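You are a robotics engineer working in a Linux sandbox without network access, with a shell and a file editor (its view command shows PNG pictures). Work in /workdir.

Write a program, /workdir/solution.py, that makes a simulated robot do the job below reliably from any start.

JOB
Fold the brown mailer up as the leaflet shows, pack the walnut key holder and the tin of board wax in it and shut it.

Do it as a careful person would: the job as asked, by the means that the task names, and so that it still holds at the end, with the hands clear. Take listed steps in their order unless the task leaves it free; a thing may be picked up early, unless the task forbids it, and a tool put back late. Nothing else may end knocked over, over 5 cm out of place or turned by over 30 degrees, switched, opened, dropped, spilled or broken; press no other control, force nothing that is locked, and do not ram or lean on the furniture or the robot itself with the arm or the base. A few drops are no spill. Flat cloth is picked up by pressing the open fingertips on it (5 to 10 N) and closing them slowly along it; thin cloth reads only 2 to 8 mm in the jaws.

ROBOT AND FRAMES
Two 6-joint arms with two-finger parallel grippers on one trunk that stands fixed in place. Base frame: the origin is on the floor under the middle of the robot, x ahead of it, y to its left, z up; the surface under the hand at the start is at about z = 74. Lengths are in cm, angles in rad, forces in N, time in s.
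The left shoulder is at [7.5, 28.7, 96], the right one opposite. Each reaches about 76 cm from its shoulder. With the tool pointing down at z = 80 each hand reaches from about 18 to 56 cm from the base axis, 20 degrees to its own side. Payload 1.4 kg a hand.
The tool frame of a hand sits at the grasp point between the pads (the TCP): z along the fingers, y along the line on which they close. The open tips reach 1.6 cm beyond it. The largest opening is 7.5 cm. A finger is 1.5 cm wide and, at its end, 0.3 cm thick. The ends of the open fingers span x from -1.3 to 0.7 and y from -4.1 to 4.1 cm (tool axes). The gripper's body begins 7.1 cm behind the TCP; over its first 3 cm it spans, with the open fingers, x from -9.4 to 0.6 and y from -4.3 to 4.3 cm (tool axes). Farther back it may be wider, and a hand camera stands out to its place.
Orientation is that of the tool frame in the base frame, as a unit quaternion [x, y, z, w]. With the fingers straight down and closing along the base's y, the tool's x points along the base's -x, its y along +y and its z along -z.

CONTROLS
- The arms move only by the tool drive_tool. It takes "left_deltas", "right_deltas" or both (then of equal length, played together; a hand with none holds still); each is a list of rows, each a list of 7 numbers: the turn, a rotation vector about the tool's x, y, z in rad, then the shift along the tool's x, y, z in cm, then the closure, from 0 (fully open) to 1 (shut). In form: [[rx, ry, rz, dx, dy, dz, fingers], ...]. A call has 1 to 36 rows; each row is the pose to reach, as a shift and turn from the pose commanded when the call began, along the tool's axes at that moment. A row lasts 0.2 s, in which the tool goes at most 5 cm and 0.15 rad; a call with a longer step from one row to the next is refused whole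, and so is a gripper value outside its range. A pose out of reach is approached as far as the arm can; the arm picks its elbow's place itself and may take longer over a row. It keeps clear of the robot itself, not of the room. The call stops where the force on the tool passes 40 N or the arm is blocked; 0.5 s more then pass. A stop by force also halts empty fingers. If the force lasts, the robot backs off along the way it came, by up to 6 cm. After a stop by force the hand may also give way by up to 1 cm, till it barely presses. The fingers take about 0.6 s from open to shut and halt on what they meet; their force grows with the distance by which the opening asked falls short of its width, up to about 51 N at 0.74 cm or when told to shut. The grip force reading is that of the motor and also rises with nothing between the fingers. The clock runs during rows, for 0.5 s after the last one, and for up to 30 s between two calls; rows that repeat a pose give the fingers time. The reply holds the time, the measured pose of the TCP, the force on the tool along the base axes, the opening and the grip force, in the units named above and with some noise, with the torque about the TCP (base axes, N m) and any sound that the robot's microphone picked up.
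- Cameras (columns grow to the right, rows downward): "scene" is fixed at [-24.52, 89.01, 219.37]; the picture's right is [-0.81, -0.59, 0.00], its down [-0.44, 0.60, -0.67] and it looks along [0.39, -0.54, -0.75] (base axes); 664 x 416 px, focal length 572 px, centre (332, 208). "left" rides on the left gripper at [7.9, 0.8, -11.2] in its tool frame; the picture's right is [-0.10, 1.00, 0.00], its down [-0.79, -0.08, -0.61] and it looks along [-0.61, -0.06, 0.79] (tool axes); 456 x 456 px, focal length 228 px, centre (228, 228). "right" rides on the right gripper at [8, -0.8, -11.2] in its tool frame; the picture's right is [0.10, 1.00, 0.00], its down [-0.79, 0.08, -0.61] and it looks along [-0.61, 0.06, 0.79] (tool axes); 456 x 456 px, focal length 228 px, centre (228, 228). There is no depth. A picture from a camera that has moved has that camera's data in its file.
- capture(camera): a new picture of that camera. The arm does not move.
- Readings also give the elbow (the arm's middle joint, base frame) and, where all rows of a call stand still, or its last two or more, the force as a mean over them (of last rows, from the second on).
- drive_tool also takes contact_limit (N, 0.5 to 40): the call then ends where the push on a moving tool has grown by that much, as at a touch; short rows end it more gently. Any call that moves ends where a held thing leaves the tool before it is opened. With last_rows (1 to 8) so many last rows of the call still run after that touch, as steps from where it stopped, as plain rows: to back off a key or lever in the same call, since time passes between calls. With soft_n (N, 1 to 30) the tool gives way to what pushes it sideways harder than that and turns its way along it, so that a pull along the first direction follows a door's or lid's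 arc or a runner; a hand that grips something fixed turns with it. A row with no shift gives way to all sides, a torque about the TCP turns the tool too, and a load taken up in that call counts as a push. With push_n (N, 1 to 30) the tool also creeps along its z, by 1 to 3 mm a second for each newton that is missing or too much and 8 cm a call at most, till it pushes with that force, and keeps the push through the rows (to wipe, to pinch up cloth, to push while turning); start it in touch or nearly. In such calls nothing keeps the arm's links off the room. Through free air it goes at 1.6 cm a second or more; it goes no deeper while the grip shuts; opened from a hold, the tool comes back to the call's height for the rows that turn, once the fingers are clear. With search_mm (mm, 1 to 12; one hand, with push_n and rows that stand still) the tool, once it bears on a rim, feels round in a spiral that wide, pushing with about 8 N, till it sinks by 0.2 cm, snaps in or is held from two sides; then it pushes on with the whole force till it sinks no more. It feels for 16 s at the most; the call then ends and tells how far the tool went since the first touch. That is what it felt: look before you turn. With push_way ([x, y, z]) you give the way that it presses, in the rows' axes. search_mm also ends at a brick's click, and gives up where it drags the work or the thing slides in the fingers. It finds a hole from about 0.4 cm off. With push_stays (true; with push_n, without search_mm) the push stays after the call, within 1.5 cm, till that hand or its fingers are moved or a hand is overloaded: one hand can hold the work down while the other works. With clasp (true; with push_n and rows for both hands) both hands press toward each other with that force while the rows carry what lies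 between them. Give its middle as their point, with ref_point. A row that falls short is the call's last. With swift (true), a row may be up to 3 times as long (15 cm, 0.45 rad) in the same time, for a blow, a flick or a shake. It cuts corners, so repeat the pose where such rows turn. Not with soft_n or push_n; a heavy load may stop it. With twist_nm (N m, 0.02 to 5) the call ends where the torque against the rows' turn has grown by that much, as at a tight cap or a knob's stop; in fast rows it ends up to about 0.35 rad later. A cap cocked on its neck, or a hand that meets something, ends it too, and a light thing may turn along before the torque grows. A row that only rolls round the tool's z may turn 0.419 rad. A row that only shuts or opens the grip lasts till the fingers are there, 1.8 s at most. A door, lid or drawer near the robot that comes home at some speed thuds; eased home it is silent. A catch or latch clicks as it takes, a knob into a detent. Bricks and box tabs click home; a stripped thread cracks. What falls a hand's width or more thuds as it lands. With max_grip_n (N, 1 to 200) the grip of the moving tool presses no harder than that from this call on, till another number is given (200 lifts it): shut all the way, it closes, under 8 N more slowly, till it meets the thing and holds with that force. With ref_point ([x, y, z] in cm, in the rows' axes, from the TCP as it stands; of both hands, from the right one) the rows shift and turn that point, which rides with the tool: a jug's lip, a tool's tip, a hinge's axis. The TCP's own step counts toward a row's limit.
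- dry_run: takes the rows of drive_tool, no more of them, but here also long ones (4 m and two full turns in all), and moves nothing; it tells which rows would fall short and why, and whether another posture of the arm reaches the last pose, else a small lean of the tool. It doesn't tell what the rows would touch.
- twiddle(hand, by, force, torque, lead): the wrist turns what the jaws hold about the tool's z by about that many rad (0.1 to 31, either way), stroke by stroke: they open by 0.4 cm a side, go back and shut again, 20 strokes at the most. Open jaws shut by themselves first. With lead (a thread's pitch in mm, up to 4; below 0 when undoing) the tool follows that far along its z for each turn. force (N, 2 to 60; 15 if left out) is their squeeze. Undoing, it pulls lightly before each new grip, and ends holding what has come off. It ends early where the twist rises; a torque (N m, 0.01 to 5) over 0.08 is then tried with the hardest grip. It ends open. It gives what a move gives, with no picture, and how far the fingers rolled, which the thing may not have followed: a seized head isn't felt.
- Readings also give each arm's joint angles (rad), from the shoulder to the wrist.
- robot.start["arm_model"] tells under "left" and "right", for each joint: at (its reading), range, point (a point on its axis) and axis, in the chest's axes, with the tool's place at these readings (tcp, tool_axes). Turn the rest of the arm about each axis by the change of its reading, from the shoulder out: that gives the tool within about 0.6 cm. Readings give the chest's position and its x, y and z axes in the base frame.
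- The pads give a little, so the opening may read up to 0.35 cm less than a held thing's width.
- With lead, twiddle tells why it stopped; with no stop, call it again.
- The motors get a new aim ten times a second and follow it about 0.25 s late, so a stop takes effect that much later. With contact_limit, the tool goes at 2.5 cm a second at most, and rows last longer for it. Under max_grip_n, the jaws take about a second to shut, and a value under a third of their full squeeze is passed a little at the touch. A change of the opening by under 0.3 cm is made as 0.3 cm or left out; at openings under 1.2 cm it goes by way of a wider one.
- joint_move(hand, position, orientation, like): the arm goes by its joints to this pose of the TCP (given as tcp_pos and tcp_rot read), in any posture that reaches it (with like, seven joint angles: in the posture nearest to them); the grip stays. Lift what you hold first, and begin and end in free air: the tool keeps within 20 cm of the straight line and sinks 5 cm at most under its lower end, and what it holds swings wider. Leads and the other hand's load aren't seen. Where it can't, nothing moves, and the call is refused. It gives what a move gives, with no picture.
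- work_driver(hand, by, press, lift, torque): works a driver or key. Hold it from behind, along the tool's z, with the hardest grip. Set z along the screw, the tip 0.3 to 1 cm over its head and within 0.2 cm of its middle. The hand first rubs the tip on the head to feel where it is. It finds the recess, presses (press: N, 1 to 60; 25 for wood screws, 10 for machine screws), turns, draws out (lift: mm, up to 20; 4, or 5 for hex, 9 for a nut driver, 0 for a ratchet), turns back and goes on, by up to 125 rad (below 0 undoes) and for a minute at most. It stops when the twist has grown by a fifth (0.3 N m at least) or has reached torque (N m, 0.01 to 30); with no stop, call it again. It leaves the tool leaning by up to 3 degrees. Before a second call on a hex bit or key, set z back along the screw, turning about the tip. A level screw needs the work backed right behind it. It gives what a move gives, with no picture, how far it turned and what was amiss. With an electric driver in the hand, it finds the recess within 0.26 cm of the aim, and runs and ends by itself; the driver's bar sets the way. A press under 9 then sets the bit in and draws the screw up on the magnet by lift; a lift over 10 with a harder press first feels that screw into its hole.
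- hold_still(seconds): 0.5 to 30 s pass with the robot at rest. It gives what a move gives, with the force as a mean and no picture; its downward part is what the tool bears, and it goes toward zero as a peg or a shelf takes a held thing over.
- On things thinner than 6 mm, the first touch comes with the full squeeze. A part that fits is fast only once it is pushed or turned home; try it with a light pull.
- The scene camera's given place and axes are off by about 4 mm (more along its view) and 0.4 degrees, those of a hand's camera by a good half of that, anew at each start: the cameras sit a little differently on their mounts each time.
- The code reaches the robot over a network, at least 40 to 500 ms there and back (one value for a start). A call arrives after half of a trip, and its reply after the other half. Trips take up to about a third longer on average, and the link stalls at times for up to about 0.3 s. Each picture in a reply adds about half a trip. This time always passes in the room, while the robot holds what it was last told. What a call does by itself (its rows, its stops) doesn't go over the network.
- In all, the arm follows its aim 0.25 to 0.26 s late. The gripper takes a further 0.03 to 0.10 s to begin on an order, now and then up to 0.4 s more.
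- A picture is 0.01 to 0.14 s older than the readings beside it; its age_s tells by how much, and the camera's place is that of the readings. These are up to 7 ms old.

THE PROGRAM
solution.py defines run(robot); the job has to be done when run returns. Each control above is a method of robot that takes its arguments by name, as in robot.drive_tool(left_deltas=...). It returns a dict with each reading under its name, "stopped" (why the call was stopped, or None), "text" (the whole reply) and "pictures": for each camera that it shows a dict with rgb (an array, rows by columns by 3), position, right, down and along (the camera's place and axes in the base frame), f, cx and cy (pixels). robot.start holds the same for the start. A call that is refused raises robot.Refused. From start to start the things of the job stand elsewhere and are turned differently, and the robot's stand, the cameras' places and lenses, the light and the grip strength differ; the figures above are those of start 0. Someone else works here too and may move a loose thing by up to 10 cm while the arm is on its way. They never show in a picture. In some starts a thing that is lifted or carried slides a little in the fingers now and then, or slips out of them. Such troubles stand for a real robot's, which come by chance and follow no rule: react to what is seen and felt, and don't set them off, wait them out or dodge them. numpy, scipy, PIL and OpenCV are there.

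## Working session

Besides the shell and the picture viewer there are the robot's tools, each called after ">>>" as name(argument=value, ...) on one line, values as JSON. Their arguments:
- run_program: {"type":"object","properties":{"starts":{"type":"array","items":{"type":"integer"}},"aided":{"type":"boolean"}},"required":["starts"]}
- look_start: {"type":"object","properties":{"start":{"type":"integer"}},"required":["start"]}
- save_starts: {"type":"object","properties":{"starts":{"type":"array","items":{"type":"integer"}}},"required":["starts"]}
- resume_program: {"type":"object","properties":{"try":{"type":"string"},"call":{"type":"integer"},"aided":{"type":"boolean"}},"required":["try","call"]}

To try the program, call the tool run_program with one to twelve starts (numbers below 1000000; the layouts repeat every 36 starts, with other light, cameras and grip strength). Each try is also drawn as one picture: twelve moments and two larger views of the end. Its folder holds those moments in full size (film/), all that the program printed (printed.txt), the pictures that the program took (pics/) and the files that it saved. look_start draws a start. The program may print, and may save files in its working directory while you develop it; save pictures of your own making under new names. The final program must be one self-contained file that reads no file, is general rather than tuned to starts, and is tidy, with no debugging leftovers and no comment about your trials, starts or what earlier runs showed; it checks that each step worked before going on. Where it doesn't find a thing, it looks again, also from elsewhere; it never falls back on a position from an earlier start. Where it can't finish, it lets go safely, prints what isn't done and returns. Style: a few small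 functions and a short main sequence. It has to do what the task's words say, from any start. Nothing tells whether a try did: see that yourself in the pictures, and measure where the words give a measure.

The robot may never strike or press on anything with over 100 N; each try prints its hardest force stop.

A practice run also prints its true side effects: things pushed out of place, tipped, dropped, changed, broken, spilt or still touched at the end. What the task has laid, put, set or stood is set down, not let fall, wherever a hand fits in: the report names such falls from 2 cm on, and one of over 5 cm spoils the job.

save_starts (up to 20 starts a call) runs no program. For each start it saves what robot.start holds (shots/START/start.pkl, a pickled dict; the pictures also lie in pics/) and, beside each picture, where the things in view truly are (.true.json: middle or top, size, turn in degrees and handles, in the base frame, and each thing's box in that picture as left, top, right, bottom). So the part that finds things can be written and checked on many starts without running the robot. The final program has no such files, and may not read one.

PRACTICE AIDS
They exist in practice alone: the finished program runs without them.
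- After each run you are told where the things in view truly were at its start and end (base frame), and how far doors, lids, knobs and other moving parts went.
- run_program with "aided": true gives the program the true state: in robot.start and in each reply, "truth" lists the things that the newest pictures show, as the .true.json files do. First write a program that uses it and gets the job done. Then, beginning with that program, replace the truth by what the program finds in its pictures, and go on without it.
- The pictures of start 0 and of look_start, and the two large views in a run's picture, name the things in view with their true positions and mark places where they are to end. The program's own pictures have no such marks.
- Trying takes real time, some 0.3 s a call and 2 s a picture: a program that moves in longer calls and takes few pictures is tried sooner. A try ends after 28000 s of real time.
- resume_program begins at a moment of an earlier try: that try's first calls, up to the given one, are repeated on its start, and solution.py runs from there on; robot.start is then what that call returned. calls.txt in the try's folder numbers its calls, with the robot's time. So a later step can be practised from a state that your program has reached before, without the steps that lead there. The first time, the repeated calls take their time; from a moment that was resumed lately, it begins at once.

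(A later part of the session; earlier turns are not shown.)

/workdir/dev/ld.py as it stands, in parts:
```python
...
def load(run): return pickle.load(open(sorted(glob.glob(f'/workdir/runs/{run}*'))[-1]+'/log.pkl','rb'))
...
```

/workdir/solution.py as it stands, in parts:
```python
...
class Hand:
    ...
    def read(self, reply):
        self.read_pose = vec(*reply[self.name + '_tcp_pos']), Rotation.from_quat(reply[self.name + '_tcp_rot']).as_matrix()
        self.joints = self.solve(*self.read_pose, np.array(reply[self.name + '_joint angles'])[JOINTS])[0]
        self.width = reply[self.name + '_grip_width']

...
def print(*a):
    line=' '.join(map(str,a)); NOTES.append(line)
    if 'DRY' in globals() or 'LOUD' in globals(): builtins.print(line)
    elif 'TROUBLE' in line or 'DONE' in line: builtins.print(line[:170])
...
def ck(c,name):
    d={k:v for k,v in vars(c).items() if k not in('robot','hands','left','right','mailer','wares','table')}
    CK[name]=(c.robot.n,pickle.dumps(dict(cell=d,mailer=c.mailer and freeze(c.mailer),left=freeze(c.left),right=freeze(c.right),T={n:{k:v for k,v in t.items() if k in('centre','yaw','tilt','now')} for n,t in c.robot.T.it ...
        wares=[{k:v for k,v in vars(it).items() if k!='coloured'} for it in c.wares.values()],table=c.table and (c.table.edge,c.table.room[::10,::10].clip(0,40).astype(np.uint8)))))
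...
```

```bash
cd /workdir; cat src/g_fold.py
```

```text
def tipped(mailer, degrees):
    """The mailer with its floor raised about the front crease."""
    return mailer.moved(spin=turn(mailer.way(1, 0, 0), degrees), about=mailer.at(0, -5.9, 0))


def leaning(hand, spot):
    """A tool that points down at the spot, leaning toward its shoulder, with the camera on that side."""
    home = (hand.pivots[1] - spot) * (1, 1, 0)
    return axes(-UP - np.tan(np.radians(np.interp(np.linalg.norm(home), (26, 36, 42, 56), (8, 23, 23, 37)))) * unit(home), home)


def slide_blank(cell, goal):
    """Press both hands on the flat blank and slide it a stroke nearer to the goal."""
    mailer, middle = cell.mailer, vec(0, 5, 0.15)
    shift, spin = 1.15 * (goal.at(*middle) - mailer.at(*middle)), np.clip(1.5 * wrapped(goal.yaw - mailer.yaw), -60, 60)  # the fingertips slip
    across, press = bearing(90 - spin / 2), -6 * UP
    spots = {hand: mailer.at(*middle) - 10.5 * hand.side * across for hand in cell.hands.values()}
    cell.move({hand: [swing(hand, dict(at=spot + 7 * UP, tool=leaning(hand, spot)), 0), dict(at=spot + 1.5 * UP)] for hand, spot in spots.items()})
    cell.move({hand: [dict(at=spot, rows=3), dict(push=press, rows=2)] for hand, spot in spots.items()})
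    states = [mailer.moved(shift * min(2 * k, 1), turn(UP, spin * k ** 2), mailer.at(*middle)) for k in np.linspace(0, 1, 13)]
    ways = {hand: [state.at(*mailer.axes.T @ (spot - mailer.place)) for state in states] for hand, spot in spots.items()}
    cell.move({hand: [dict(at=spot, tool=leaning(hand, spot), push=press + 4 * unit(spot - last + 0.001), rows=2) for last, spot in zip(way, way[1:])]
               for hand, way in ways.items()}, 5)
    cell.move({hand: [dict(at=hand.pose()[0], rows=2), dict(at=hand.pose()[0] + 7 * UP, gap=7.5)] for hand in spots})
    cell.mailer = mailer.moved(0.8 * shift, turn(UP, 0.6 * spin), mailer.at(*middle))
    cell.look(2, 8)


def pinch_up_front(cell):
    """Press one finger on the front crease, pinch the wall's edge with the other and roll the wall off the table."""
    hand, mailer = cell.left, cell.mailer
    tool, crease = axes(mailer.way(0, 0.035, -1), mailer.way(-1, 0, 0)), mailer.way(-1, 0, 0)
    inner, press = np.sign(tool[:, 1] @ mailer.way(0, 1, 0)), -24 * UP
    cell.move({hand: [dict(at=mailer.at(-4, -5.7, 3), tool=tool, point=(0, inner * 3.5, 1.6), gap=7, rows=5)]}, max_grip_n=200)
    cell.look()
    cell.move({hand: [dict(at=mailer.at(-4, -5.7, 0.6))]}, 1)
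    cell.settle(hand)
    cell.move({hand: [dict(at=mailer.at(-4, -5.7, 0.15)), dict(point=(0, inner * 2, 1.6), push=press, rows=5)]}, 0.5)
    cell.move({hand: [dict(gap=0, at=hand.aimed()[0] + mailer.way(0, 0.25, 0), push=press, rows=2)]}, max_grip_n=16)
    cell.move({hand: [dict(point=(0, inner * (hand.width / 2 + 0.1), 1.6), push=press, rows=3), dict(tool=turn(crease, 6) @ tool, push=press)]}, 1)
    cell.move({hand: [dict(tool=turn(crease, 32) @ tool, push=press)]}, 1, max_grip_n=10)
    cell.move({hand: [dict(gap=7.5, rows=4), dict(at=hand.aimed()[0] + mailer.way(0, -3, 5))]}, max_grip_n=200)
    hand.trim = np.zeros(6)
    cell.mailer = mailer.bent('front', 10)
    cell.look(0.7, 2, creases={'front': 6})


def pin(cell, hand, u, v, azimuth, lean, gap):
    """Press both open fingertips on the floor, the hand leaning to its own side."""
    pose, force = dict(at=cell.mailer.at(u, v, 0.15), tool=slanted(cell.mailer, hand.side, azimuth, lean), point=(0.6, 0, 1.6)), 18
    cell.move({hand: [swing(hand, backed(pose, 11), gap), backed(pose, 1.5)]})
    cell.move({hand: [pose, dict(push=-force * UP, rows=5)]}, 0.7)


def unpin(cell, hand):
    at, tool = hand.aimed()
    cell.move({hand: [dict(rows=4), dict(at=at - 9 * tool[:, 2])]})


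def scoop_front(cell):
    """Slide one finger under the edge of the front wall, raise the wall on it and close on it."""
    hand, mailer = cell.left, cell.mailer
    tool = hold_pose(mailer.bent('front', 58), face_grip('front', -1, 0, 0, 118, -90))['tool']

    def under(angle, depth):
        """The lower finger lies this deep under the wall's edge."""
        wall = mailer.bent('front', angle)
        lift = wall.frame('front')[0] @ vec(0, 4, (11 + 0.35 * angle) / 6)
        return dict(at=wall.on('front', -3.5, -12.2, -0.15) + depth * mailer.bent('front', 58).frame('front')[0][:, 1], push=lift)

    lower = -np.sign(tool[2, 1])
    before = dict(at=under(mailer['front'], 0)['at'] + mailer.way(0, -1.4, 0.4), tool=tool, point=(0.6, lower * 2, 1.6))
    cell.move({hand: [swing(hand, backed(before, 4), 4), before]})
    pin(cell, cell.right, 7, 0, -50, 38, 4.5)
    cell.look(creases={'front': 2})
    mailer, rest = cell.mailer, cell.mailer['front']
    depth = min((6.3 * np.sin(np.radians(rest)) - 0.16) / np.sin(np.radians(58)), 2.6)
    start = under(rest, depth)['at']
    cell.move({hand: [dict(at=start + mailer.way(0, -1.5, 0.15))]}, 1)
    cell.settle(hand)
    cell.move({hand: [dict(at=start + mailer.way(0, -1, 0)), dict(at=start + mailer.way(0, 0.4, 0))]}, 0.4)
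    cell.note('under', hand)
    cell.move({hand: [under(a, np.interp(a, (10, 40, 58), (depth, depth + 0.3, 2.9))) for a in sweep(rest, 58, 5)]}, 0.7)
    cell.mailer = mailer.bent('front', 55)
    cell.look(creases={'front': 8})
    cell.note('raised', hand)
    cell.move({hand: [dict(gap=0, point=(0.6, lower * 0.15, 1.6), push=hand.push, rows=5)]})
    shut(cell, hand, 'front')


def crease_front(cell):
    """Bend the held front wall far over, so that it stays up, and learn how much of a bend the card keeps."""
    hand, flat = cell.left, cell.mailer.laid()
    carry(cell, [flat.bent('front', a) for a in sweep(flat['front'], 145)], 7)
    cell.mailer = flat.bent('front', 138)
    cell.look(1, 3, 0.3, {'front': 6})
    bent, flat = cell.mailer['front'], cell.mailer.laid()
    cell.note('bent', hand)
    carry(cell, [flat.bent('front', a) for a in sweep(bent, rest_angle(cell, bent))])
    set_down(cell, cell.benched(-55, 3, cell.bench[1] - 2))
    let_go(cell, hand)
    stand_by(cell, hand)
    cell.look(1, 3, 0.1, {'front': 9})
    cell.keeps = np.clip(cell.mailer['front'] / (bent - FOLD_GIVES), 0.56, 0.78)


def fold_front(cell, hand):
    """Slide the blank to the working place, get hold of its front wall and crease that."""
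    goal = cell.benched(-55, 4)
    for _ in range(16):
        if np.linalg.norm(cell.mailer.place - goal.place) < 2.5 and abs(wrapped(cell.mailer.yaw - goal.yaw)) < 7:
            break
        slide_blank(cell, goal)
        cell.note('slid')
    else:
        raise Stuck('the blank does not slide')
    stand_by(cell, cell.right)
    for _ in range(4):
        if cell.mailer['front'] < 8:
            pinch_up_front(cell)
            cell.note('pinch')
    if cell.mailer['front'] < 8:
        raise Stuck('the front wall stays flat')
    scoop_front(cell)
    unpin(cell, cell.right)
    stand_by(cell, cell.right)
    set_down(cell, cell.benched(-55, 4))
    cell.look(1, 3, 0.1, {'front': 4})
    note_hold(cell, hand, 'front')
    crease_front(cell)


def pitch(mailer):
    return np.degrees(np.arcsin(mailer.axes[2, 1]))


def take_back_ear(cell):
    """Hold the blank off the table by its front wall, and grip its left back ear."""
    ear, flat = ('back ear', -1), cell.mailer.laid()
    aloft = tipped(cell.benched(-48, 3, min(cell.bench[1] + 2, 14)).bent('front', flat['front'] - 40), 10).moved(4 * UP)
    carry(cell, [flat.moved(2 * UP)] + between(flat.moved(2 * UP), aloft))
    for _ in range(3):
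        cell.look(0.5, 2, 0.5, {'back': 2}, {'front': 10})
        cell.note('lifted', cell.right)
        if abs(pitch(cell.mailer) - 11) < 4:
            break
        carry(cell, [tipped(cell.mailer, 11 - pitch(cell.mailer))])
    _, spot, facing = face_grip(ear, -1, 12.8, 9.3, -143, 90)
    fork(cell, cell.left, (ear, spot - 0.9 * UP, turn((0, 1, 0), 25) @ facing), 4.5)
    cell.note('forked', cell.left)
    cell.mailer = cell.mailer.bent(ear, 25).hung('front', cell.mailer['front'] + 8)
    shut(cell, cell.left, ear, lift=0.3, creases={ear: 6, 'back': 4}, hung={'front': 7})
    cell.note('ear', cell.left)
    carry(cell, between(cell.mailer, tipped(cell.mailer.laid().bent('back', 0).bent('front', 65), 22)))
    let_go(cell, cell.right, back=4.5)
    stand_by(cell, cell.right)
    cell.mailer = cell.mailer.bent('front', flat['front'] - 15)
    cell.look(1, 3, 0.7, {'front': 6, 'back': 4, ear: 5})


def crease_back(cell, most):
    hand, ear, start = cell.left, ('back ear', -1), cell.mailer.laid()

    def state(angle):
        swung = start.moved(spin=turn(UP, np.interp(angle, (40, 130), (0, -74 - start.yaw))), about=start.at(-9.8, -5.9, 0))
        return tipped(swung, np.interp(angle, (0, 50, 90, 130), (22, 8, 5, 0))).bent('back', angle).bent(ear, np.interp(angle, (0, 40, 100, 160), (25, 20, 0, -33)))

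    for part in ((0, 70), (70, most)):
        carry(cell, [state(a) for a in sweep(*part)], 5)
        cell.look(1, 3, 0.7, {'back': 7, 'lid': 2, ear: 6})
        cell.note('back', hand)
    bent, flat = cell.mailer['back'], cell.mailer.laid()
    carry(cell, between(flat, tipped(cell.benched(-86), 2).bent('back', rest_angle(cell, bent)).bent(ear, -10)))
    let_go(cell, hand)
    stand_by(cell, hand)
    cell.look(1, 3, 0.2, {'back': 7, 'lid': 3, ear: 7, ('back ear', 1): 7, ('wing', -1): 5})


def fold_back(cell, hand):
    take(cell, cell.right, face_grip('front', 1, 3, -9.5, 122, -90))
    take_back_ear(cell)
    crease_back(cell, min(bend_for(cell, 89), 163))


def stand_front(cell, hand):
    pin(cell, cell.left, -6.5, 1.2, -4, 40, 0)
    push_over(cell, hand, 'front', 19, {0: (6, -10.5, -50, 24, -60)}, 91, others={('front ear', side): 18 for side in (1, -1)})


def turn_ears_in(cell, hand):
    hold_front(cell, cell.other(hand))
    bear_down(cell, cell.benched(-105 if hand is cell.right else -90))
    push_over(cell, hand, ('back ear', hand.side), 6, {0: (13.4, 8.9, 0, 55, 90), 60: (13.4, 8.4, 0, 55, 90), 100: (13.4, 7.9, -40, 55, 90), 140: (13.4, 7.4, -40, 55, 90)}, 79)
    if hand is cell.right:
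        stand_by(cell, hand)
        bear_down(cell, cell.benched(-90))
    push_over(cell, hand, ('front ear', hand.side), 6, {0: (13.8, -8.6, -22, 45, 0), 90: (13.8, -8.2, -22, 45, 0), 148: (13.8, -7.8, 0, 45, 0)}, 79)


def hold_front(cell, hand, heading=128):
    take(cell, hand, face_grip('front', hand.side, 5.5 - (heading - 128) / 9, -9.7, heading, -90))


def bear_down(cell, goal):
    """Slide the mailer to a place by its front wall, and press it on the table there."""
    carry(cell, between(cell.mailer, goal.bent('front', 88)), 1)
    carry(cell, [cell.mailer], 8)
    cell.look(1, 3, 0.1, {'front': 4})


def rolled(mailer, side, outer, over):
    """With a side wall raised by one angle and its inner half bent over by another."""
    return mailer.bent(('outer', side), outer).bent(('top', side), over / 2).bent(('inner', side), over / 2)


def round_wall(state, side, pitch=None, gap=0.0, depth=4.2, height=None, lean=25, v=-1):
    """The step that sets the upper finger on a side's inner wall; the other is a gap below it, or on the outer wall."""
    upper = state.on(('inner', side), side * (16.8 + depth), v, -CARD / 2)
    if height:
        across = upper - state.on(('outer', side), side * (9.82 + height), v, -CARD / 2)
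        gap, across = np.linalg.norm(across), unit(across)
    else:
        across = state.way(-side * np.sin(np.radians(pitch)), 0, np.cos(np.radians(pitch)))
    back = state.way(0, 1, 0)
    tool = axes(side * np.cross(across, back) + np.tan(np.radians(lean)) * back, -back)
    return dict(at=upper - across * max(gap / 2, 0.3), tool=tool, point=TIP, gap=gap)


def hold_back_ear(cell, hand):
    """Grip a back ear and press it on the floor, which stands the back wall upright."""
    take(cell, hand, face_grip(('back ear', hand.side), hand.side, 12.4, 8.7, -137, 90))
    carry(cell, between(cell.mailer, cell.mailer.laid().bent('back', 90).bent(('back ear', hand.side), 88)), 3)
    carry(cell, [cell.mailer.bent('back', 92)], 8)
    cell.look(0.5, 2, 0.1, {'front': 4, 'back': 5})


def hold_side(cell, hand):
    """Grip a finished side wall from above."""
    panel, spot, facing = face_grip(('outer', hand.side), hand.side, 13, -1, 155, 90)
    take(cell, hand, (panel, spot + WALL / 2 * UP, facing))
    carry(cell, between(cell.mailer, cell.benched(-90)), 1)
    cell.look(0.5, 2, 0.1, {'back': 4})


def raise_side(cell, hand):
    """Tilt the mailer by the other hand, and bring the shut fingers under the side wall."""
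    side, flat = hand.side, cell.mailer.laid()
    tilted = flat.moved(spin=turn(flat.way(0, -side, 0), 10), about=flat.at(-9.8 * side, 0, 0)).bent(('outer', -side), flat['outer', -side] + 10 * (flat['outer', -side] < 45))
    under = dict(round_wall(flat, side, 28), at=flat.at(21 * side, -1, 1.6))
    cell.move({hand: [swing(hand, backed(dict(under, at=under['at'] + 1.5 * UP), 9), 0)]})
    carry(cell, between(flat, tilted), 4)
    cell.mailer = tilted.bent(('outer', side), flat['outer', side] - 4)
    cell.look(0.5, 1.5, 0.5, {('outer', side): 3, ('outer', -side): 3, 'back': 3})
    cell.note('tilted')
    cell.move({hand: [dict(under, at=under['at'] + flat.way(4 * side, 0, 0.5)), under, round_wall(rolled(flat, side, 20, 10), side, 28)]}, 1.5)
    carry(cell, between(cell.mailer.bent(('outer', side), 0), flat), 8)
    cell.mailer = rolled(flat, side, 20, 12)
    cell.look(0.5, 1.5, 0.1, {('outer', side): 8, ('top', side): 4, ('inner', side): 4, 'back': 3})
    cell.note('raised', hand)


def stand_side(cell, hand):
    """Swing a side wall up, opening the fingers on the way so that the lower one comes behind its outer half."""
    side, flat = hand.side, cell.mailer.laid()
    sprung = flat['outer', side] > 35
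    steps = [dict(round_wall(rolled(flat, side, a, 0.55 * a), side, 27, np.interp(a, (35, 65), (0, 7.3))), rows=2) for a in sweep(55 if sprung else 20, 80)]
    if sprung:
        steps[0]['at'] -= UP
        approach(cell, hand, steps[0], 7.3, 6)
    cell.move({hand: steps}, 1.5)
    cell.see('stood', hand, ('left', 'right'))
    cell.mailer = rolled(flat, side, 80, 44)


def roll_side(cell, hand):
    """Roll a side wall's inner half over between the fingers, and squeeze it against the outer half."""
    side, flat = hand.side, cell.mailer.laid()
    rolling = [dict(round_wall(rolled(flat, side, 90, a), side, depth=np.interp(a, (55, 90, 150), (3.7, 3.9, 4.8)), height=np.interp(a, (55, 90, 150), (2.2, 2, 1.6))),
                    push=-np.interp(a, (40, 90), (0, 4)) * UP, rows=2) for a in sweep(45, 150)]
    low = [dict(round_wall(flat, side, 89), at=flat.at((10.05 - max(gap, 1) / 2) * side, -1, 1.6), gap=gap, rows=4) for gap in (3, 0)]
    cell.clicked = False
    cell.move({hand: rolling + low}, 1.5)
    cell.see('shut', hand)
    for grip, force in ((3, 19), (3, 26), (7, 30)):
        if not cell.clicked:
            cell.move({hand: [dict(rows=4), dict(push=-force * UP, rows=5), dict(push=-force * UP, rows=3)]}, 1.5, max_grip_n=grip)
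            cell.see('pressed', hand)
            cell.move({hand: [dict(rows=4)]}, max_grip_n=200)
    cell.mailer = rolled(cell.mailer, side, 90, 180)
    note_lock(cell, hand)
    let_go(cell, hand, 4, 9)
    cell.look(0.5, 1.5, 0.1, {('outer', side): 35})
    cell.note('rolled', hand)
    if cell.mailer['outer', side] < 75:
        raise Stuck('the side wall has sprung back')


def seat_side(cell, hand):
    """Press on the top of a rolled wall till its tabs have clicked home."""
    for v, most in ((-0.5, 22), (1.5, 28), (-1, 28)):
        pose = dict(round_wall(cell.mailer.laid(), hand.side, 36), at=cell.mailer.laid().at(8 * hand.side, v, 6.3))
        cell.move({hand: [dict(at=hand.aimed()[0] + 3 * UP, gap=0), dict(pose, at=pose['at'] + 2 * UP)]})
        cell.move({hand: [dict(pose, push=-force * UP, rows=4) for force in (4, 12, most, most)]}, 1)
        cell.move({hand: [dict(rows=3), dict(at=pose['at'] + 6 * UP)]})
        note_lock(cell, hand)
        if locked(cell, hand):
            return
    raise Stuck('the tabs do not click home')


def note_lock(cell, hand):
    if cell.clicked:
        cell.fasten(*[(name, hand.side) for name in ('outer', 'top', 'inner', 'front ear', 'back ear')])


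def locked(cell, hand):
    return ('outer', hand.side) in cell.fast


def fold_side(cell, hand):
    holder = cell.other(hand)
    second = locked(cell, holder)
    (hold_side if second else hold_back_ear)(cell, holder)
    if cell.mailer['outer', hand.side] <= 35:
        raise_side(cell, hand)
    if not second:  # with the back wall upright, its ear would jam the rising side wall
        carry(cell, between(cell.mailer, cell.mailer.bent('back', 80)), 5, (0, 5.9))
        cell.see('leaned', hand, ('left', 'right'))
    stand_side(cell, hand)
    carry(cell, [cell.mailer if second else cell.mailer.bent('back', 91)], 8)
    roll_side(cell, hand)
    seat_side(cell, hand)
    if second:
        stand_by(cell, hand)
        carry(cell, between(cell.mailer, cell.benched(-90, y=MIDDLE)), 1)
```

```bash
cd /workdir; cat src/h_pack.py src/i_lid.py; cat dev/dbg.py; cat mk.sh
```

```text
def upright(azimuth, lean):
    """A tool that points down, with its camera toward the azimuth and leaning that way."""
    return axes(-bearing(azimuth, 90 - lean), bearing(azimuth))


def overview(hand, x, y):
    """A step to a pose from which the hand's camera sees the table ahead of x, and y out to its own side."""
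    return swing(hand, dict(at=vec(x, -hand.side * y, TABLE + 21), tool=upright(180 + 20 * hand.side, 14)), 7.5)


def find(cell, hand, item):
    for x, y in ((28, 32), (38, 44), (28, 52), (24, 22), (42, 24), (28, 40)):
        cell.move({hand: [overview(hand, x, y)]}, max_grip_n=200)
        if item.spotted(cell.picture(hand.name)) or item.spotted(cell.picture('scene')):
            return
    raise Stuck(f'the {item} is not to be seen')


def grasp_pose(hand, item):
    """The first grasp across an item that the hand reaches clear of the trunk, and how far it leans."""
    azimuths = range(180, 320, 15) if item.round else (item.yaw, item.yaw + 180)
    for slack in (0.04, 0.25):
        for lean, azimuth in product(item.leans, azimuths):
            pose = dict(at=item.place + 0.6 * UP, tool=upright(azimuth, lean), point=(0, 0, 1.3))
            if all(hand.fits(pose['at'] + height * UP, pose['tool'], slack + height / 60) for height in (0, 5, 10)):
                return pose, lean
    raise Stuck(f'the {item} is out of reach')


def pick(cell, hand, item):
    """Look at an item from just above, grip it and lift it a little. The tool's point then lies under it."""
    if item.place is None:
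        find(cell, hand, item)
    for _ in range(4):
        hover = grasp_pose(hand, item)[0]
        cell.move({hand: [swing(hand, dict(hover, at=hover['at'] + 10 * UP), 7.5), dict(at=hover['at'] + 6 * UP)]}, max_grip_n=200)
        cell.settle(hand, 1, 0.2)
        if not item.spotted(cell.picture(hand.name)):
            find(cell, hand, item)
            continue
        pose, lean = grasp_pose(hand, item)
        cell.told('seen', item)
        if np.linalg.norm(pose['at'] - hover['at']) < 3 and np.linalg.norm(rotvec(pose['tool'] @ hover['tool'].T)) < 0.4:
            cell.move({hand: [dict(pose, at=pose['at'] + 2.5 * UP)]}, 1.5)
            cell.settle(hand, 1, 0.15)
            cell.move({hand: [pose]}, 0.7)
            cell.move({hand: [dict(gap=0, rows=6)]}, max_grip_n=25)
            at, tool = hand.pose()
            item.origin = item.place
            convey(cell, hand, item, [dict(point=hand.point - tool.T @ UP * (at[2] - TABLE), at=vec(*at[:2], TABLE + 2))], 1.5)
            return lean
    raise Stuck(f'the {item} is not found again')


def convey(cell, hand, item, steps, speed=3.0):
    """Move with an item in the fingers, and check that it is still there."""
    cell.move({hand: steps}, speed)
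    hand.load = item if abs(hand.width - item.width) < 0.6 else None
    if not hand.load:
        item.place = None
        raise Stuck(f'the {item} is not in the {hand.name} hand')


def put(cell, hand, rest, shove=0.0):
    """Lower the hand's load till it stands, slide it on by the shove, and let go."""
    item = hand.load
    convey(cell, hand, item, [dict(at=rest), dict(push=-2 * UP, rows=2), dict(at=rest + shove, rows=3)], 1)
    (at, tool), hand.load, item.place = hand.aimed(), None, rest + shove
    cell.move({hand: [dict(gap=item.width + 1.2, rows=4), dict(at=at - 11 * tool[:, 2])]}, 1.5, max_grip_n=200)
    hand.trim = np.zeros(6)


def in_the_way(cell, item):
    """Whether an item lies where the blank sweeps as it is slid and folded."""
    goal = cell.bench + (6, 2)
    middles = vec(goal, (cell.bench[0], MIDDLE), (goal + cell.mailer.at(0, 5, 0)[:2]) / 2)
    return item.origin is None and np.linalg.norm(item.place[:2] - middles, axis=1).min() < 28 + item.size[0] / 2


def park(cell, hand):
    """Move the hand's item out to its side."""
    item = cell.wares[hand]
    if item.place is None:
        return find(cell, hand, item)
    lean = pick(cell, hand, item)
    x, y = max(35 + (lean - item.leans[0]) / 3, cell.table.edge + 8), MIDDLE - 40 if item.round else cell.bench[1] + 40
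    spot = cell.table.nearest_free((max(x, 34), MIDDLE - 30 * hand.side) if locked(cell, hand) else (x, y), 2 + item.size[0] / 2)
    convey(cell, hand, item, [dict(at=spot + 2.5 * UP, tool=upright(180 + 40 * item.round, lean))])
    cell.settle(hand, 1, 0.2)
    put(cell, hand, spot)
    item.yaw = 0


def pack(cell, hand):
    """Set the key holder along the back wall, or the tin before it, clear of where the tuck and the wings come down."""
    item = cell.wares[hand]
    if item.place is not None and grasp_pose(hand, item)[1] != item.leans[0]:
        park(cell, hand)
    lean, mailer = pick(cell, hand, item), cell.mailer
    v, shove = (-2.5, 0.9) if item.round else (3.0, 0)
    tool = upright(mailer.yaw - 90, lean) if item.round else turn(mailer.way(1, 0, 0), 17) @ upright(mailer.yaw + 180, lean)
    convey(cell, hand, item, [dict(at=mailer.at(22 * hand.side, -4, 3.5), tool=upright(180 + 30 * hand.side, lean))])
    cell.look()
    convey(cell, hand, item, [dict(at=cell.mailer.at(20 * hand.side, -5, 9.5)), dict(at=cell.mailer.at(10 * hand.side, -6, 9.5), tool=tool), dict(at=cell.mailer.at(0, -3, 9.5))])
    cell.look()
    rest = cell.mailer.at(0, v, CARD / 2 + abs(tool[2, 1]) * item.width / 2)
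    convey(cell, hand, item, [dict(at=rest + cell.mailer.way(0, -v / 6, 6.5))], 1.5)
    cell.settle(hand, 1, 0.15)
    put(cell, hand, rest, cell.mailer.way(0, shove, 0))
    item.packed = True
def fold_wing(cell, hand):
    """Push a wing round with one finger while the other goes behind the lid, and squeeze the two together."""
    holder = cell.other(hand)
    hold_front(cell, holder)  # slid by its lid, the box would shake what is in it to the front
    bear_down(cell, cell.benched(-90 - 20 * hand.side, y=2))
    let_go(cell, holder)
    stand_by(cell, holder)
    take(cell, holder, face_grip('lid', holder.side, 4.5, 21.8, -130, 90))
    carry(cell, [cell.mailer], 4)
    cell.look(1, 3, 0.2, {'lid': 4})
    cell.note('clamped', holder)
    side, wing, start = hand.side, ('wing', hand.side), cell.mailer

    def step(angle):
        azimuth, state = np.interp(angle, (90, 180), (38, 0)), start.bent(wing, angle)
        touch, gap = state.on(wing, 12.7 * side, 19.2, -CARD / 2), np.interp(angle, (30, 90, 180), (3, 6, 0.6))
        if angle >= 90:
            gap = 8.3 * np.cos(np.radians(angle / 2))
        across = state.way(*bearing(azimuth - 90) * (side, 1, 1))
        return dict(at=touch - across * gap / 2, tool=slanted(state, side, azimuth, 50), point=TIP, gap=gap, rows=2)

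    approach(cell, hand, step(-30), 3, 6)
    cell.move({hand: [step(a) for a in sweep(-30, 175)] + [dict(gap=0, rows=3)]}, 1.5)
    caught = 1.5 * CARD < hand.width < 4 * CARD
    cell.move({hand: [step(a) for a in sweep(175, 90, 20)] + [dict(gap=7.5, rows=2), backed(dict(step(90), gap=7.5), 9)]}, 1.5)
    if not caught:
        raise Stuck(f'the {hand.name} hand missed the wing')
    cell.mailer = start.bent(wing, rest_angle(cell, 178))
    stand_by(cell, hand)
    let_go(cell, holder, back=10)


def fold_tuck(cell, hand, most=112):
    """Grip the tuck and bend it, with the lid leaning back so that the hand needn't go low."""
    hold_front(cell, cell.right, 140)
    bear_down(cell, cell.benched(-85, y=MIDDLE))
    take(cell, hand, face_grip('tuck', hand.side, 1.5, 26, -130, 90))
    start, rest = cell.mailer, rest_angle(cell, most)
    bent = start.bent('tuck', most).bent('lid', -17)
    carry(cell, between(start, bent))
    cell.see('bent', hand)
    carry(cell, between(bent, start.bent('tuck', rest).bent('lid', 0)))
    let_go(cell, hand)
    stand_by(cell, hand)
    bear_down(cell, cell.benched(-102, y=9))


def round_tuck(state, side, panel, pitch, gap):
    """The step that sets one finger on the tuck or on the lid, the other lying a gap away across their crease."""
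    across, out = state.way(0, np.cos(np.radians(pitch)), np.sin(np.radians(pitch))), state.way(side, 0, 0)
    at = state.on('tuck', side, 26.6, -0.3) + across * gap / 2 if panel == 'tuck' else state.on('lid', side, 21.2, -CARD / 2) - across * gap / 2
    return dict(at=at, tool=axes(side * np.cross(across, out) - 0.47 * out, out), point=TIP, gap=gap, rows=2)


def lower_lid(cell, hand):
    """Press down on the tuck till the lid is half shut, with the wings going in."""
    start = cell.mailer.bent('tuck', min(cell.mailer['tuck'], rest_angle(cell, 120)))
    states = [start.bent('tuck', start['tuck'] - 15)] + [start.bent('tuck', start['tuck'] + 10).bent('lid', a) for a in sweep(start['lid'] - 8, 50)]
    steps = [round_tuck(state, hand.side, 'tuck', np.interp(state['lid'], (0, 50), (8, 0)), 7.5) for state in states]
    cell.move({hand: [swing(hand, backed(steps[0], 4), 7.5)] + steps}, 1.5, max_grip_n=200)
    cell.mailer = states[-1]
    cell.look(1, 3, creases={'lid': 8, 'tuck': 8})


def stop_behind(cell, hand):
    """Set the shut fingers against the back wall, so that the box can't slide away."""
    pose = dict(at=cell.mailer.at(4.5 * hand.side, 6.7, 3.5), tool=slanted(cell.mailer, hand.side, 8, 42), point=TIP)
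    approach(cell, hand, dict(pose, at=pose['at'] + cell.mailer.way(0, 1.5, 0)), 0, 10)
    cell.move({hand: [pose]}, 1)


def tuck_in(cell, hand):
    """Bend the tuck in behind the front wall, and bring the lid down after it."""
    side, stop = hand.side, cell.other(hand)

    def bending(lid, tuck):
        step = round_tuck(cell.mailer.bent('lid', lid).bent('tuck', tuck), side, 'tuck', max(lid + tuck / 2 - 90, 0), np.interp(tuck, (65, 115), (5.2, 3.5)))
        return dict(step, push=cell.mailer.way(0, np.interp(tuck, (70, 110), (0, 3)), 0))

    cell.move({hand: [bending(np.interp(a, (65, 115), (50, 55)), a) for a in sweep(cell.mailer['tuck'] - 5, 120, 7)], stop: [dict(push=cell.mailer.way(0, -2, 0), rows=12)]}, 1.5)
    cell.mailer = cell.mailer.bent('lid', 55).bent('tuck', 105)
    cell.look(1, 5, creases={'lid': 7, 'tuck': 15})
    cell.note('pinched', hand)
    cell.move({hand: [bending(a, 120) for a in sweep(55, 73, 5)]}, 1.5)
    cell.see('in', hand, ('left', 'right'))
    start, behind = cell.mailer, stop.aimed()[0] + cell.mailer.way(0, 2, 0)
    cell.move({hand: [dict(round_tuck(start.bent('lid', 76), side, 'lid', 27, 4.8), push=-2 * UP, rows=6)],
               stop: [dict(rows=6), dict(at=behind), dict(at=behind + start.way(10 * stop.side, 0, 7))]}, 1.5)
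    stand_by(cell, stop)
    cell.mailer = start.bent('lid', 76).bent('tuck', 100)
    cell.look(1, 3, creases={'lid': 5})
    cell.note('held', hand)
    cell.move({hand: [dict(round_tuck(cell.mailer.bent('lid', a), side, 'lid', 22, 5.2), push=-2 * UP) for a in sweep(76, 90, 5)]}, 1.5)
    cell.move({hand: [dict(push=-force * UP, rows=4) for force in (5, 10)]})
    cell.move({hand: [dict(rows=3), dict(at=hand.aimed()[0] + 1.5 * UP, rows=5), dict(at=hand.aimed()[0] + 8 * UP)]})
    cell.mailer = cell.mailer.bent('lid', 90)


def shut_lid(cell, hand):
    lower_lid(cell, hand)
    cell.note('lowered', hand)
    stop_behind(cell, cell.other(hand))
    tuck_in(cell, hand)


def press_lid(cell, hand):
    """Press a nearly shut lid home."""
    pose = dict(at=cell.mailer.at(0, -3.5, 6.45), tool=slanted(cell.mailer, hand.side, 0, 30), point=TIP)
    approach(cell, hand, dict(pose, at=pose['at'] + 3 * UP), 0, 5)
    cell.move({hand: [dict(pose, push=-force * UP, rows=5) for force in (2, 8, 14)]}, 0.7)
    cell.move({hand: [dict(rows=3), dict(at=pose['at'] + 8 * UP)]})
import pickle,builtins
NOTES=[]
def print(*a):
    line=' '.join(map(str,a)); NOTES.append(line)
    if 'DRY' in globals() or 'LOUD' in globals(): builtins.print(line)
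    elif 'TROUBLE' in line or 'DONE' in line: builtins.print(line[:170])
np.set_printoptions(precision=2, suppress=True, linewidth=200)
DOWN=axes([0,0,-1],[-1,0,0])
class Log:
    def __init__(s,robot): s.r=robot; s.start=robot.start; s.Refused=robot.Refused; s.L=[('start',{},robot.start)]; s.T={}; s.n=0; s.take(robot.start)
    def take(s,r):
        for t in r.get('truth',[]): s.T[t['name']]=t
    def __getattr__(s,n):
        def f(**k):
            r=getattr(s.r,n)(**k); s.n+=1; r['n']=s.n; s.L.append((n,k,r))
            if n=='capture': s.take(r)
            else: [print('   SOUND',s.n,l[:150]) for l in r['text'].split('\n') if re.search('sound|hear|click|thud',l.lower())]
            return r
        return f
    def note(s,*a): s.L.append(('note',a,None))
    def save(s): open('notes.txt','w').write('\n'.join(NOTES)+'\n'); pickle.dump(s.L,open('log.pkl','wb')); pickle.dump(CK,open('ck.pkl','wb')); pickle.dump(FITS,open('fits.pkl','wb')); pickle.dump(LOOKS,open('looks.pkl','wb'))
def tname(n):
    if n=='floor': return 'brown mailer'
    if isinstance(n,str): return 'brown mailer '+dict(front='front wall',back='back wall',lid='lid',tuck='tuck flap')[n]
    return 'brown mailer '+('right ' if n[1]>0 else 'left ')+{'outer':'outer wall','top':'wall top','inner':'inner wall','wing':'lid wing'}.get(n[0],n[0])
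def short(n): return n if isinstance(n,str) else ('R' if n[1]>0 else 'L')+''.join(w[0] for w in n[0].split())
def true_angles(T): return np.array([0]+[T.get(tname(n),{}).get('now',0) for n in NAMES[1:]])
def true_mailer(T):
    t=T['brown mailer']; m=Mailer(*t['centre'][:2],t['yaw']); m.angles=true_angles(T); return m
def angs(a): return ' '.join(f'{short(n)}={x:.0f}' for n,x in zip(NAMES,a) if abs(x)>1)
def yaw_of(m): return np.degrees(np.arctan2(m.axes[1,0],m.axes[0,0]))
def note(c,tag,h=None):
    m=c.mailer; T=c.robot.T; t=T.get('brown mailer',dict(centre=[0,0,74],yaw=0,tilt=0)); ta=true_angles(T)
    s=f"[{c.robot.n}] {tag}: {(m.place-[0,0,74]).round(1)} {m.yaw:.0f} t{np.degrees(np.arccos(m.axes[2,2].clip(-1,1))):.0f} true {(np.array(t['centre'])-[0,0,74]).round(1)} {t['yaw']:.0f} t{t['tilt']} q{getattr(c,'verdict',vec(0,0)).astype(int)} "
    s+=' '.join(f'{short(n)}={x:.0f}/{y:.0f}' for n,x,y in zip(NAMES,m.angles,ta) if abs(x-y)>6 or abs(y)>15 and abs(y-90)>4 and n[0] not in('top','inner'))
    if h: s+=f" | tip {(m.axes.T@(h.pose(TIP)[0]-m.place)).round(1)} F {(m.axes.T@h.force()).round(0)} w {h.width}"
    print(s)
Cell.note=note
SEE=False
def see(c,tag,h,cams=None):
    if 'DRY' in globals() or not SEE: return
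    for n in cams or [h.name]: c.picture(n)
    T=c.robot.T; a=true_angles(T); m=c.mailer.laid(); t=T['brown mailer']
    print(f"[{c.robot.n}] {tag}",' '.join(f'{short(n)}={y:.0f}' for n,y in zip(NAMES,a) if abs(y)>3 and (isinstance(n,str) or n[1]==h.side)),'w',h.width,'tip',(m.axes.T@(h.pose(TIP)[0]-m.place)).round(1),'F',(m.axes.T@h.force()).round(0),t['centre'],t['yaw'])
Cell.see=see
def told(c,what,item=None):
    if item: print('  ',what,item,item.place[:2].round(1),round(item.yaw),[(t['centre'],t['yaw']) for n,t in c.robot.T.items() if item.name in n])
    else:
        import traceback; print(f'[{c.robot.n}] TROUBLE',str(what)[:150],[f'{f.name}:{f.lineno}' for f in traceback.extract_tb(what.__traceback__)][1:])
Cell.told=told
CK={}; FITS=[]; RESUME=None
def freeze(o): return {k:None if k=='load' else v for k,v in vars(o).items()}
def ck(c,name):
    d={k:v for k,v in vars(c).items() if k not in('robot','hands','left','right','mailer','wares','table')}
    CK[name]=(c.robot.n,pickle.dumps(dict(cell=d,mailer=c.mailer and freeze(c.mailer),left=freeze(c.left),right=freeze(c.right),T={n:{k:v for k,v in t.items() if k in('centre','yaw','tilt','now')} for n,t in c.robot.T.items()},
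        wares=[{k:v for k,v in vars(it).items() if k!='coloured'} for it in c.wares.values()],table=c.table and (c.table.edge,c.table.room[::10,::10].clip(0,40).astype(np.uint8)))))
def thaw(cls,d): o=cls.__new__(cls); vars(o).update(d); return o
_fit=Cell.fit
def _logfit(c,views,*a,**k):
    before=copy.copy(c.mailer); r=_fit(c,views,*a,**k)
    FITS.append(dict(n=c.robot.n,before=freeze(before),after=freeze(c.mailer),views=[(v.n,v.camera,v.eye,v.axes) for v in views],T=dict(c.robot.T),r=r)); return r
Cell.fit=_logfit
LOOKS=[]; _look=Cell.look
def _loglook(c,*a,**k):
    import sys; ck(c,'_'); LOOKS.append((*CK.pop('_'),a,k,sys._getframe(1).f_code.co_name,sys._getframe(2).f_code.co_name)); return _look(c,*a,**k)
Cell.look=_loglook
def revive(d,robot):
    d=pickle.loads(d); c=thaw(Cell,d['cell']); c.robot=robot; robot.T=d['T']; c.mailer=thaw(Mailer,d['mailer']); c.left,c.right=thaw(Hand,d['left']),thaw(Hand,d['right']); c.hands=dict(left=c.left,right=c.right)
    c.wares=dict(zip(c.hands.values(),wares())); [vars(it).update(v) for it,v in zip(c.wares.values(),d['wares'])]
    c.table=d['table'] and thaw(TableMap,dict(edge=d['table'][0],room=cv2.resize(d['table'][1].astype(np.float32),TOP_VIEW.shape[1::-1])))
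    [vars(h).setdefault(k,0) for h in c.hands.values() for k in("adrift",)]; vars(c).setdefault('fast',[]); vars(c).setdefault('clicked',False)
    [c.fasten(*[(n,h.side) for n in('outer','top','inner','front ear','back ear')]) for h in c.hands.values() if vars(h).pop('clicks',0)]; return c
_pic=Cell.picture
def _logpic(c,cam): v=_pic(c,cam); v.n=c.robot.n; return v
Cell.picture=_logpic
_attempt=attempt; UNTIL=None
class Enough(Exception): pass
def attempt(c,step,hand,creases):
    name=step.__name__+'_'+hand.name[0]
    if UNTIL and name.startswith(UNTIL): raise Enough
    _attempt(c,step,hand,creases); c.note('== '+name)
    while name in CK: name+='+'
    ck(c,name)
def run(robot):
    robot=Log(robot)
    try:
        if RESUME:
            import base64,zlib; name,robot.n,d=pickle.loads(zlib.decompress(base64.b85decode(RESUME))); c=revive(d,robot)
        else:
            c=Cell(robot); survey(c); c.note('== survey'); print('edge',round(c.table.edge,1),'bench',c.bench); [it.place is None or c.told('at',it) for it in c.wares.values()]; ck(c,'survey')
        work(c); print('DONE')
    except Enough: pass
    except Stuck as e:
        c.told(e)
        if 'DRY' not in globals(): [c.picture(n) for n in('left','right','scene')]; c.note('end')
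    finally: robot.save()
#!/bin/bash
cd /workdir; cat src/[a-y]_*.py dev/dbg.py "$@" > solution.py; python3 -m py_compile solution.py
```

```bash
cd /workdir; cat dev/rs.py dev/rep.py dev/roll.py dev/pv.py dev/lg.py dev/nt.sh dev/d.sh; ls runs | tail -12; ls runs/077_start21
```

```text
# append a checkpoint to solution.py: rs.py RUN NAME
import sys,glob,pickle,zlib,base64
d=sorted(glob.glob(f'/workdir/runs/{sys.argv[1]}*'))[-1]; n,s=pickle.load(open(d+'/ck.pkl','rb'))[sys.argv[2]]
open('/workdir/solution.py','a').write(f'\nRESUME={base64.b85encode(zlib.compress(pickle.dumps((sys.argv[2],n,s))))!r}\n'); print('resume',d.split('/')[-1],'call',n)
# replay a logged run through the present solution.py (open loop): re.py RUN [until_call]
import sys,glob,pickle,time,os
G={}; exec(compile(open('/workdir/solution.py').read(),'solution.py','exec'),G)
L=[x for x in pickle.load(open(sorted(glob.glob(f'/workdir/runs/{sys.argv[1]}*'))[-1]+'/log.pkl','rb')) if x[0]!='note']; N=int(sys.argv[2]) if len(sys.argv)>2 else 1e9
class End(Exception): pass
class R:
    Refused=type('R',(Exception,),{}); start=L[0][2]; i=0
    def __getattr__(s,n):
        def f(**k):
            s.i+=1
            if s.i>=len(L) or s.i>N or L[s.i][0]!=n or L[s.i][1].get('camera')!=k.get('camera'): raise End(s.i)
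            return L[s.i][2]
        return f
D=sorted(glob.glob(f'/workdir/runs/{sys.argv[1]}*'))[-1]; G['Log'].save=lambda s:'save' in sys.argv and pickle.dump(G['LOOKS'],open(D+'/looks.pkl','wb')); _C=G['Cell'].__init__
def init(c,r): G['CELL']=c; _C(c,r)
G['Cell'].__init__=init; t=time.process_time()
try: G['run'](R())
except End as e: print('end of log at',e,'cpu %.1f'%(time.process_time()-t))
exec(open('/workdir/dev/ld.py').read())
for d in sorted(sum([glob.glob('runs/'+a+'*') for a in sys.argv[1:]],[])):
    try: L=pickle.load(open(d+'/log.pkl','rb'))[1:]
    except Exception: continue
    T={}; prev=None; lastn=-99
    for i,(n,k,r) in enumerate(L):
        if n=='capture': T.update({t['name']:t for t in r.get('truth',[])})
        if n=='drive_tool':
            if k.get('max_grip_n')==3 and r['n']>lastn+6 and 'brown mailer' in T:
                h='left' if 'left_deltas' in k else 'right'; s=1 if h=='right' else -1; m=true_mailer(T); lastn=r['n']
                nxt=[(rr['n']-r['n']) for nn,kk,rr in L[max(i-2,0):i+14] if 'click' in str(rr.get('heard'))]
                F=lambda r:(m.axes.T@r[h+'_wrist_force']*(s,1,1)).round(0).astype(int); tool=m.axes.T@Rotation.from_quat(r[h+'_tcp_rot']).as_matrix()
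                print(d[5:],r['n'],h[0],'click',nxt,'front %.0f back %.0f fe %.0f be %.0f'%(m['front'],m['back'],m['front ear',s],m['back ear',s]),F(prev),F(r),'z %.1f %.1f'%(prev[h+'_tcp_pos'][2],r[h+'_tcp_pos'][2]),'w',r[h+'_grip_width'],'tilt %.0f yaw %.0f'%(np.degrees(tool[2,1]*np.sign(tool[0,1])*s),np.degrees(tool[1,1]*np.sign(tool[0,1])*s)))
            prev=r
# raw pictures by call number: pv.py RUN n n n ... [s=scale] [c=cols]
exec(open('/workdir/dev/ld.py').read())
P={r['n']:(k['camera'],r) for n,k,r in load(sys.argv[1])[1:] if n=='capture'}; o=dict(s=1,c=3); ims=[]; ns=[]
for a in sys.argv[2:]:
    if '=' in a: o[a[0]]=float(a[2:])
    elif '-' in a: lo,hi=map(int,a.split('-')); ns+=[n for n in range(lo,hi+1) if n in P]
    else: ns.append(int(a))
for n in ns:
    cam,r=P[n]; im=(255*(r['pictures'][cam]['rgb'][:,:,::-1]/255.)**.8).astype(np.uint8)
    if cam=='scene': im=im[:,104:560]
    im=cv2.resize(im,None,fx=o['s'],fy=o['s'],interpolation=cv2.INTER_AREA); cv2.putText(im,f'{n} {cam}',(3,14),0,.5,(0,255,255),1); ims.append(im)
sheet(ims,int(o['c']))
# python3 dev/lg.py RUN lo hi : readings by call
exec(open('/workdir/dev/ld.py').read())
L=load(sys.argv[1]); lo,hi=int(sys.argv[2]),int(sys.argv[3])
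for n,k,r in L[1:]:
    if r and lo<=r['n']<=hi and n!='capture':
        for h in('left','right'):
            if h+'_deltas' in k: print(r['n'],h[0],len(k[h+'_deltas']),np.array(r[h+'_tcp_pos']),'F',np.array(r[h+'_wrist_force']),'w',r[h+'_grip_width'],r[h+'_grip_force'],(r['stopped'] or '')[:40],[l for l in r['text'].split('\n') if 'sound' in l.lower() or 'hear' in l.lower()])
#!/bin/bash
# nt.sh RUN lo hi : notes between calls
awk -F'[][]' -v lo=$2 -v hi=$3 '/^\[/{n=$2} n>=lo && n<=hi' $(ls -d /workdir/runs/$1* | tail -1)/notes.txt | cut -c1-${4:-230}
#!/bin/bash
cd /workdir; python3 dev/dry.py ${1:-9} | grep -v '^   !! . card[^,]*$' | cut -c1-200 | sed 's/\(== [a-z_]*\).*/\1/' | tr '\n' '~' | sed 's/~==/ ==/g' | tr '~' '\n'
072_start4
073_start4
074_start4
075_start4
076_start21
076_start33
076_start5
076_start6
077_start21
077_start33
077_start5
077_start6
calls.txt
ck.pkl
film
film.png
fits.pkl
log.pkl
looks.pkl
notes.txt
pics
printed.txt
solution.py
```

```bash
cd /workdir; python3 dev/roll.py $(ls runs | tail -12) 2>&1 | cut -c1-220 | head -60; dev/nt.sh 077_start21 255 300 220
```

```text
072_start4 237 l click [0] front 86 back 91 fe 90 be 90 [-1  1 -2] [-2  4  7] z 77.7 77.0 w 0.98 tilt -0 yaw 4
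072_start4 276 r click [0] front 87 back 88 fe 90 be 90 [-4  3  1] [-2  2  6] z 77.5 76.1 w 0.95 tilt -1 yaw -2
076_start21 295 l click [0] front 86 back 92 fe 82 be 86 [-2  3  0] [-3  3  8] z 77.5 77.0 w 0.99 tilt -2 yaw -0
076_start21 332 r click [0] front 88 back 90 fe 80 be 79 [-4  3 -1] [-4  2  7] z 77.7 76.4 w 0.96 tilt -2 yaw -2
076_start21 361 r click [] front 89 back 89 fe 90 be 90 [-5  3  0] [-3  4  8] z 77.5 76.8 w 0.93 tilt -1 yaw -3
076_start21 391 r click [] front 89 back 90 fe 90 be 90 [-2  1 -1] [-3  2  7] z 77.4 76.5 w 0.96 tilt -2 yaw -3
076_start21 421 r click [] front 90 back 90 fe 90 be 90 [-3  2  1] [-3  1  9] z 77.5 76.8 w 0.93 tilt -2 yaw -2
076_start33 225 l click [0] front 86 back 91 fe 87 be 84 [-4  3  1] [-2  2  5] z 77.5 76.3 w 0.98 tilt -3 yaw -2
076_start33 262 r click [0] front 88 back 90 fe 78 be 77 [-5  2  0] [-3  2  6] z 77.7 76.3 w 0.97 tilt -0 yaw -2
076_start33 292 r click [] front 89 back 89 fe 90 be 90 [-3  2  0] [-2  2  8] z 77.3 76.2 w 0.93 tilt 1 yaw -1
076_start33 322 r click [] front 89 back 89 fe 90 be 90 [-4  3 -1] [-2  2  8] z 77.2 76.3 w 0.93 tilt 1 yaw -1
076_start33 352 r click [] front 90 back 90 fe 90 be 90 [-3  1  0] [-3  3  8] z 77.2 76.4 w 0.93 tilt 1 yaw -1
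076_start5 246 l click [] front 86 back 91 fe 78 be 81 [-2  4  0] [-3  1  9] z 77.1 76.8 w 0.99 tilt 1 yaw -0
076_start5 302 l click [] front 91 back 92 fe 87 be 88 [ 5 -4 19] [-4  3 14] z 80.1 78.4 w 5.78 tilt -7 yaw 0
076_start5 340 l click [] front 84 back 92 fe 80 be 88 [ 0 -9 24] [-1 -3 27] z 79.8 78.7 w 3.93 tilt -6 yaw 0
077_start21 285 l click [] front 84 back 92 fe 82 be 88 [-4  3  2] [-5  4  4] z 77.8 75.9 w 0.99 tilt -1 yaw -0
077_start21 321 l click [] front 84 back 92 fe 82 be 88 [  4 -10  26] [ 1 -6 28] z 80.2 78.5 w 4.19 tilt -6 yaw 1
077_start21 356 l click [] front 89 back 91 fe 86 be 88 [2 1 5] [-1 -1 20] z 79.5 78.5 w 5.95 tilt -8 yaw -1
077_start33 254 l click [] front 83 back 92 fe 81 be 88 [-5  3 -1] [-3  1  5] z 77.4 76.3 w 1.0 tilt -3 yaw -2
077_start5 290 l click [0] front 87 back 91 fe 88 be 80 [-3  2  0] [-2  3  7] z 77.4 76.4 w 0.99 tilt 0 yaw -0
077_start5 327 r click [0] front 88 back 90 fe 78 be 77 [-6  2  1] [-4  2  9] z 78.3 76.5 w 0.96 tilt -1 yaw 6
077_start6 237 l click [0] front 86 back 92 fe 85 be 86 [-2  0  2] [-2  4  7] z 77.9 76.2 w 0.95 tilt -0 yaw 4
077_start6 275 r click [0] front 88 back 90 fe 84 be 80 [-6  4  0] [-4  2 14] z 77.7 75.9 w 0.95 tilt -1 yaw -2
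[260] == turn_ears_in_r: [40.4  8.1  0.2] -90 t0 true [40.5  8.3  0.1] -90 t0 q[488   5] back=65/65 Rfe=80/82 Rbe=73/78 Lfe=84/82
[275] tilted: [40.8  8.1  1.8] -91 t9 true [40.9  8.1  1.6] -92 t9 q[136  14] front=86/84 Rfe=80/81 Lfe=84/82
[279] raised: [40.8  8.2  0.2] -91 t0 true [40.9  8.3  0.2] -92 t0 q[108  20] front=86/84 Rfe=80/81 Lfe=84/82 Lo=17/18 | tip [-20.2  -1.3   4. ] F [1. 1. 0.] w 0.0
[293] rolled: [40.2  8.3  0.2] -90 t0 true [40.3  8.4  0.2] -90 t0 q[162  50] front=86/84 Rfe=80/81 Lfe=84/82 Lo=49/52 Lt=90/38 Li=90/67 | tip [-10.2  -5.6   8.1] F [1. 0. 2.] w 3.97
[293] TROUBLE the side wall has sprung back ['fold_side:1323', 'roll_side:1287']
```

```bash
cd /workdir; cat > dev/ckat.py <<'E'
# ckat.py RUN : replay with the run's own program, add checkpoints at every cell.see / cell.note (name tag@call)
import sys,glob,pickle,time,os
D=sorted(glob.glob(f'/workdir/runs/{sys.argv[1]}*'))[-1]
G={}; exec(compile(open(D+'/solution.py').read(),'solution.py','exec'),G)
L=[x for x in pickle.load(open(D+'/log.pkl','rb')) if x[0]!='note']; N=int(sys.argv[2]) if len(sys.argv)>2 else 1e9
class End(Exception): pass
class R:
    Refused=type('R',(Exception,),{}); start=L[0][2]; i=0
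    def __getattr__(s,n):
        def f(**k):
            s.i+=1
            if s.i>=len(L) or L[s.i][2]['n']>N or L[s.i][0]!=n or L[s.i][1].get('camera')!=k.get('camera'): raise End(s.i)
            return L[s.i][2]
        return f
G['Log'].save=lambda s:0
for m in('see','note'):
    def hook(c,tag,*a,old=getattr(G['Cell'],m)): G['ck'](c,f'{tag}@{c.robot.n}'); old(c,tag,*a)
    setattr(G['Cell'],m,hook)
try: G['run'](R())
except End as e: print('end of log at',e)
old=pickle.load(open(D+'/ck.pkl','rb')); new={k:v for k,v in G['CK'].items() if '@' in k and k[0]!='='}; old.update(new); pickle.dump(old,open(D+'/ck.pkl','wb')); print(' '.join(new))
E
python3 dev/ckat.py 077_start21 300 | cut -c1-900; python3 dev/lg.py 077_start21 279 293 | cut -c1-200
```

```text
[90] TROUBLE left hand out of reach, approached as far as the arm can: row 7 (row 7: the arm would meet the other arm; short by 0.3 cm and 0.122 rad) ['fold_front:1116', 
[293] TROUBLE the side wall has sprung back ['fold_side:1323', 'roll_side:1287']
end of log at 301
found@4 slid@38 slid@44 slid@50 slid@57 slid@63 slid@69 slid@75 pinch@89 under@105 raised@109 bent@121 lifted@141 lifted@144 forked@149 ear@152 back@160 back@164 rest@181 rest@189 rest@211 rest@216 rest@221 rest@244 rest@254 tilted@275 raised@279 leaned@280 stood@281 shut@284 pressed@285 pressed@287 pressed@289 rolled@293
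280 r 6 [43.28 -1.01 78.91] F [-2.2 -1.1  4.8] w 0.22 59.0  []
281 l 14 [39.71 19.87 82.07] F [ 0.4  1.1 -0.2] w 7.3 0.1  []
282 r 5 [42.19 -0.82 78.23] F [1.3 0.1 6.9] w 0.19 58.7  []
283 l 32 [41.1  16.57 78.03] F [ 0.4 -2.1 -0.2] w 3.01 0.2 stopped in row 25 (left hand): the held  []
284 l 8 [40.   17.36 77.75] F [ 2.8 -3.8  2.1] w 0.86 59.5  []
284 r 8 [42.05 -0.97 78.22] F [ 1.4 -0.5  8. ] w 0.22 59.0  []
285 l 14 [38.38 17.79 75.93] F [ 3.7 -4.9  4.5] w 0.99 4.7  []
286 l 6 [38.62 17.85 76.09] F [ 1.3 -2.1 -3.7] w 0.86 59.0  []
287 l 14 [37.63 18.15 75.61] F [ 4.3 -3.4 11.7] w 0.96 6.4  []
288 l 6 [38.37 17.87 76.04] F [ 4.4 -2.5 -5.5] w 0.86 58.9  []
289 l 14 [37.48 18.17 75.61] F [ 5.8 -5.  12.9] w 0.93 10.1  []
290 l 6 [38.24 17.82 76.02] F [ 3.  -2.  -5.7] w 0.86 58.6  []
291 l 12 [34.27 18.5  83.9 ] F [0.6 1.  0.1] w 3.97 0.0  []
```

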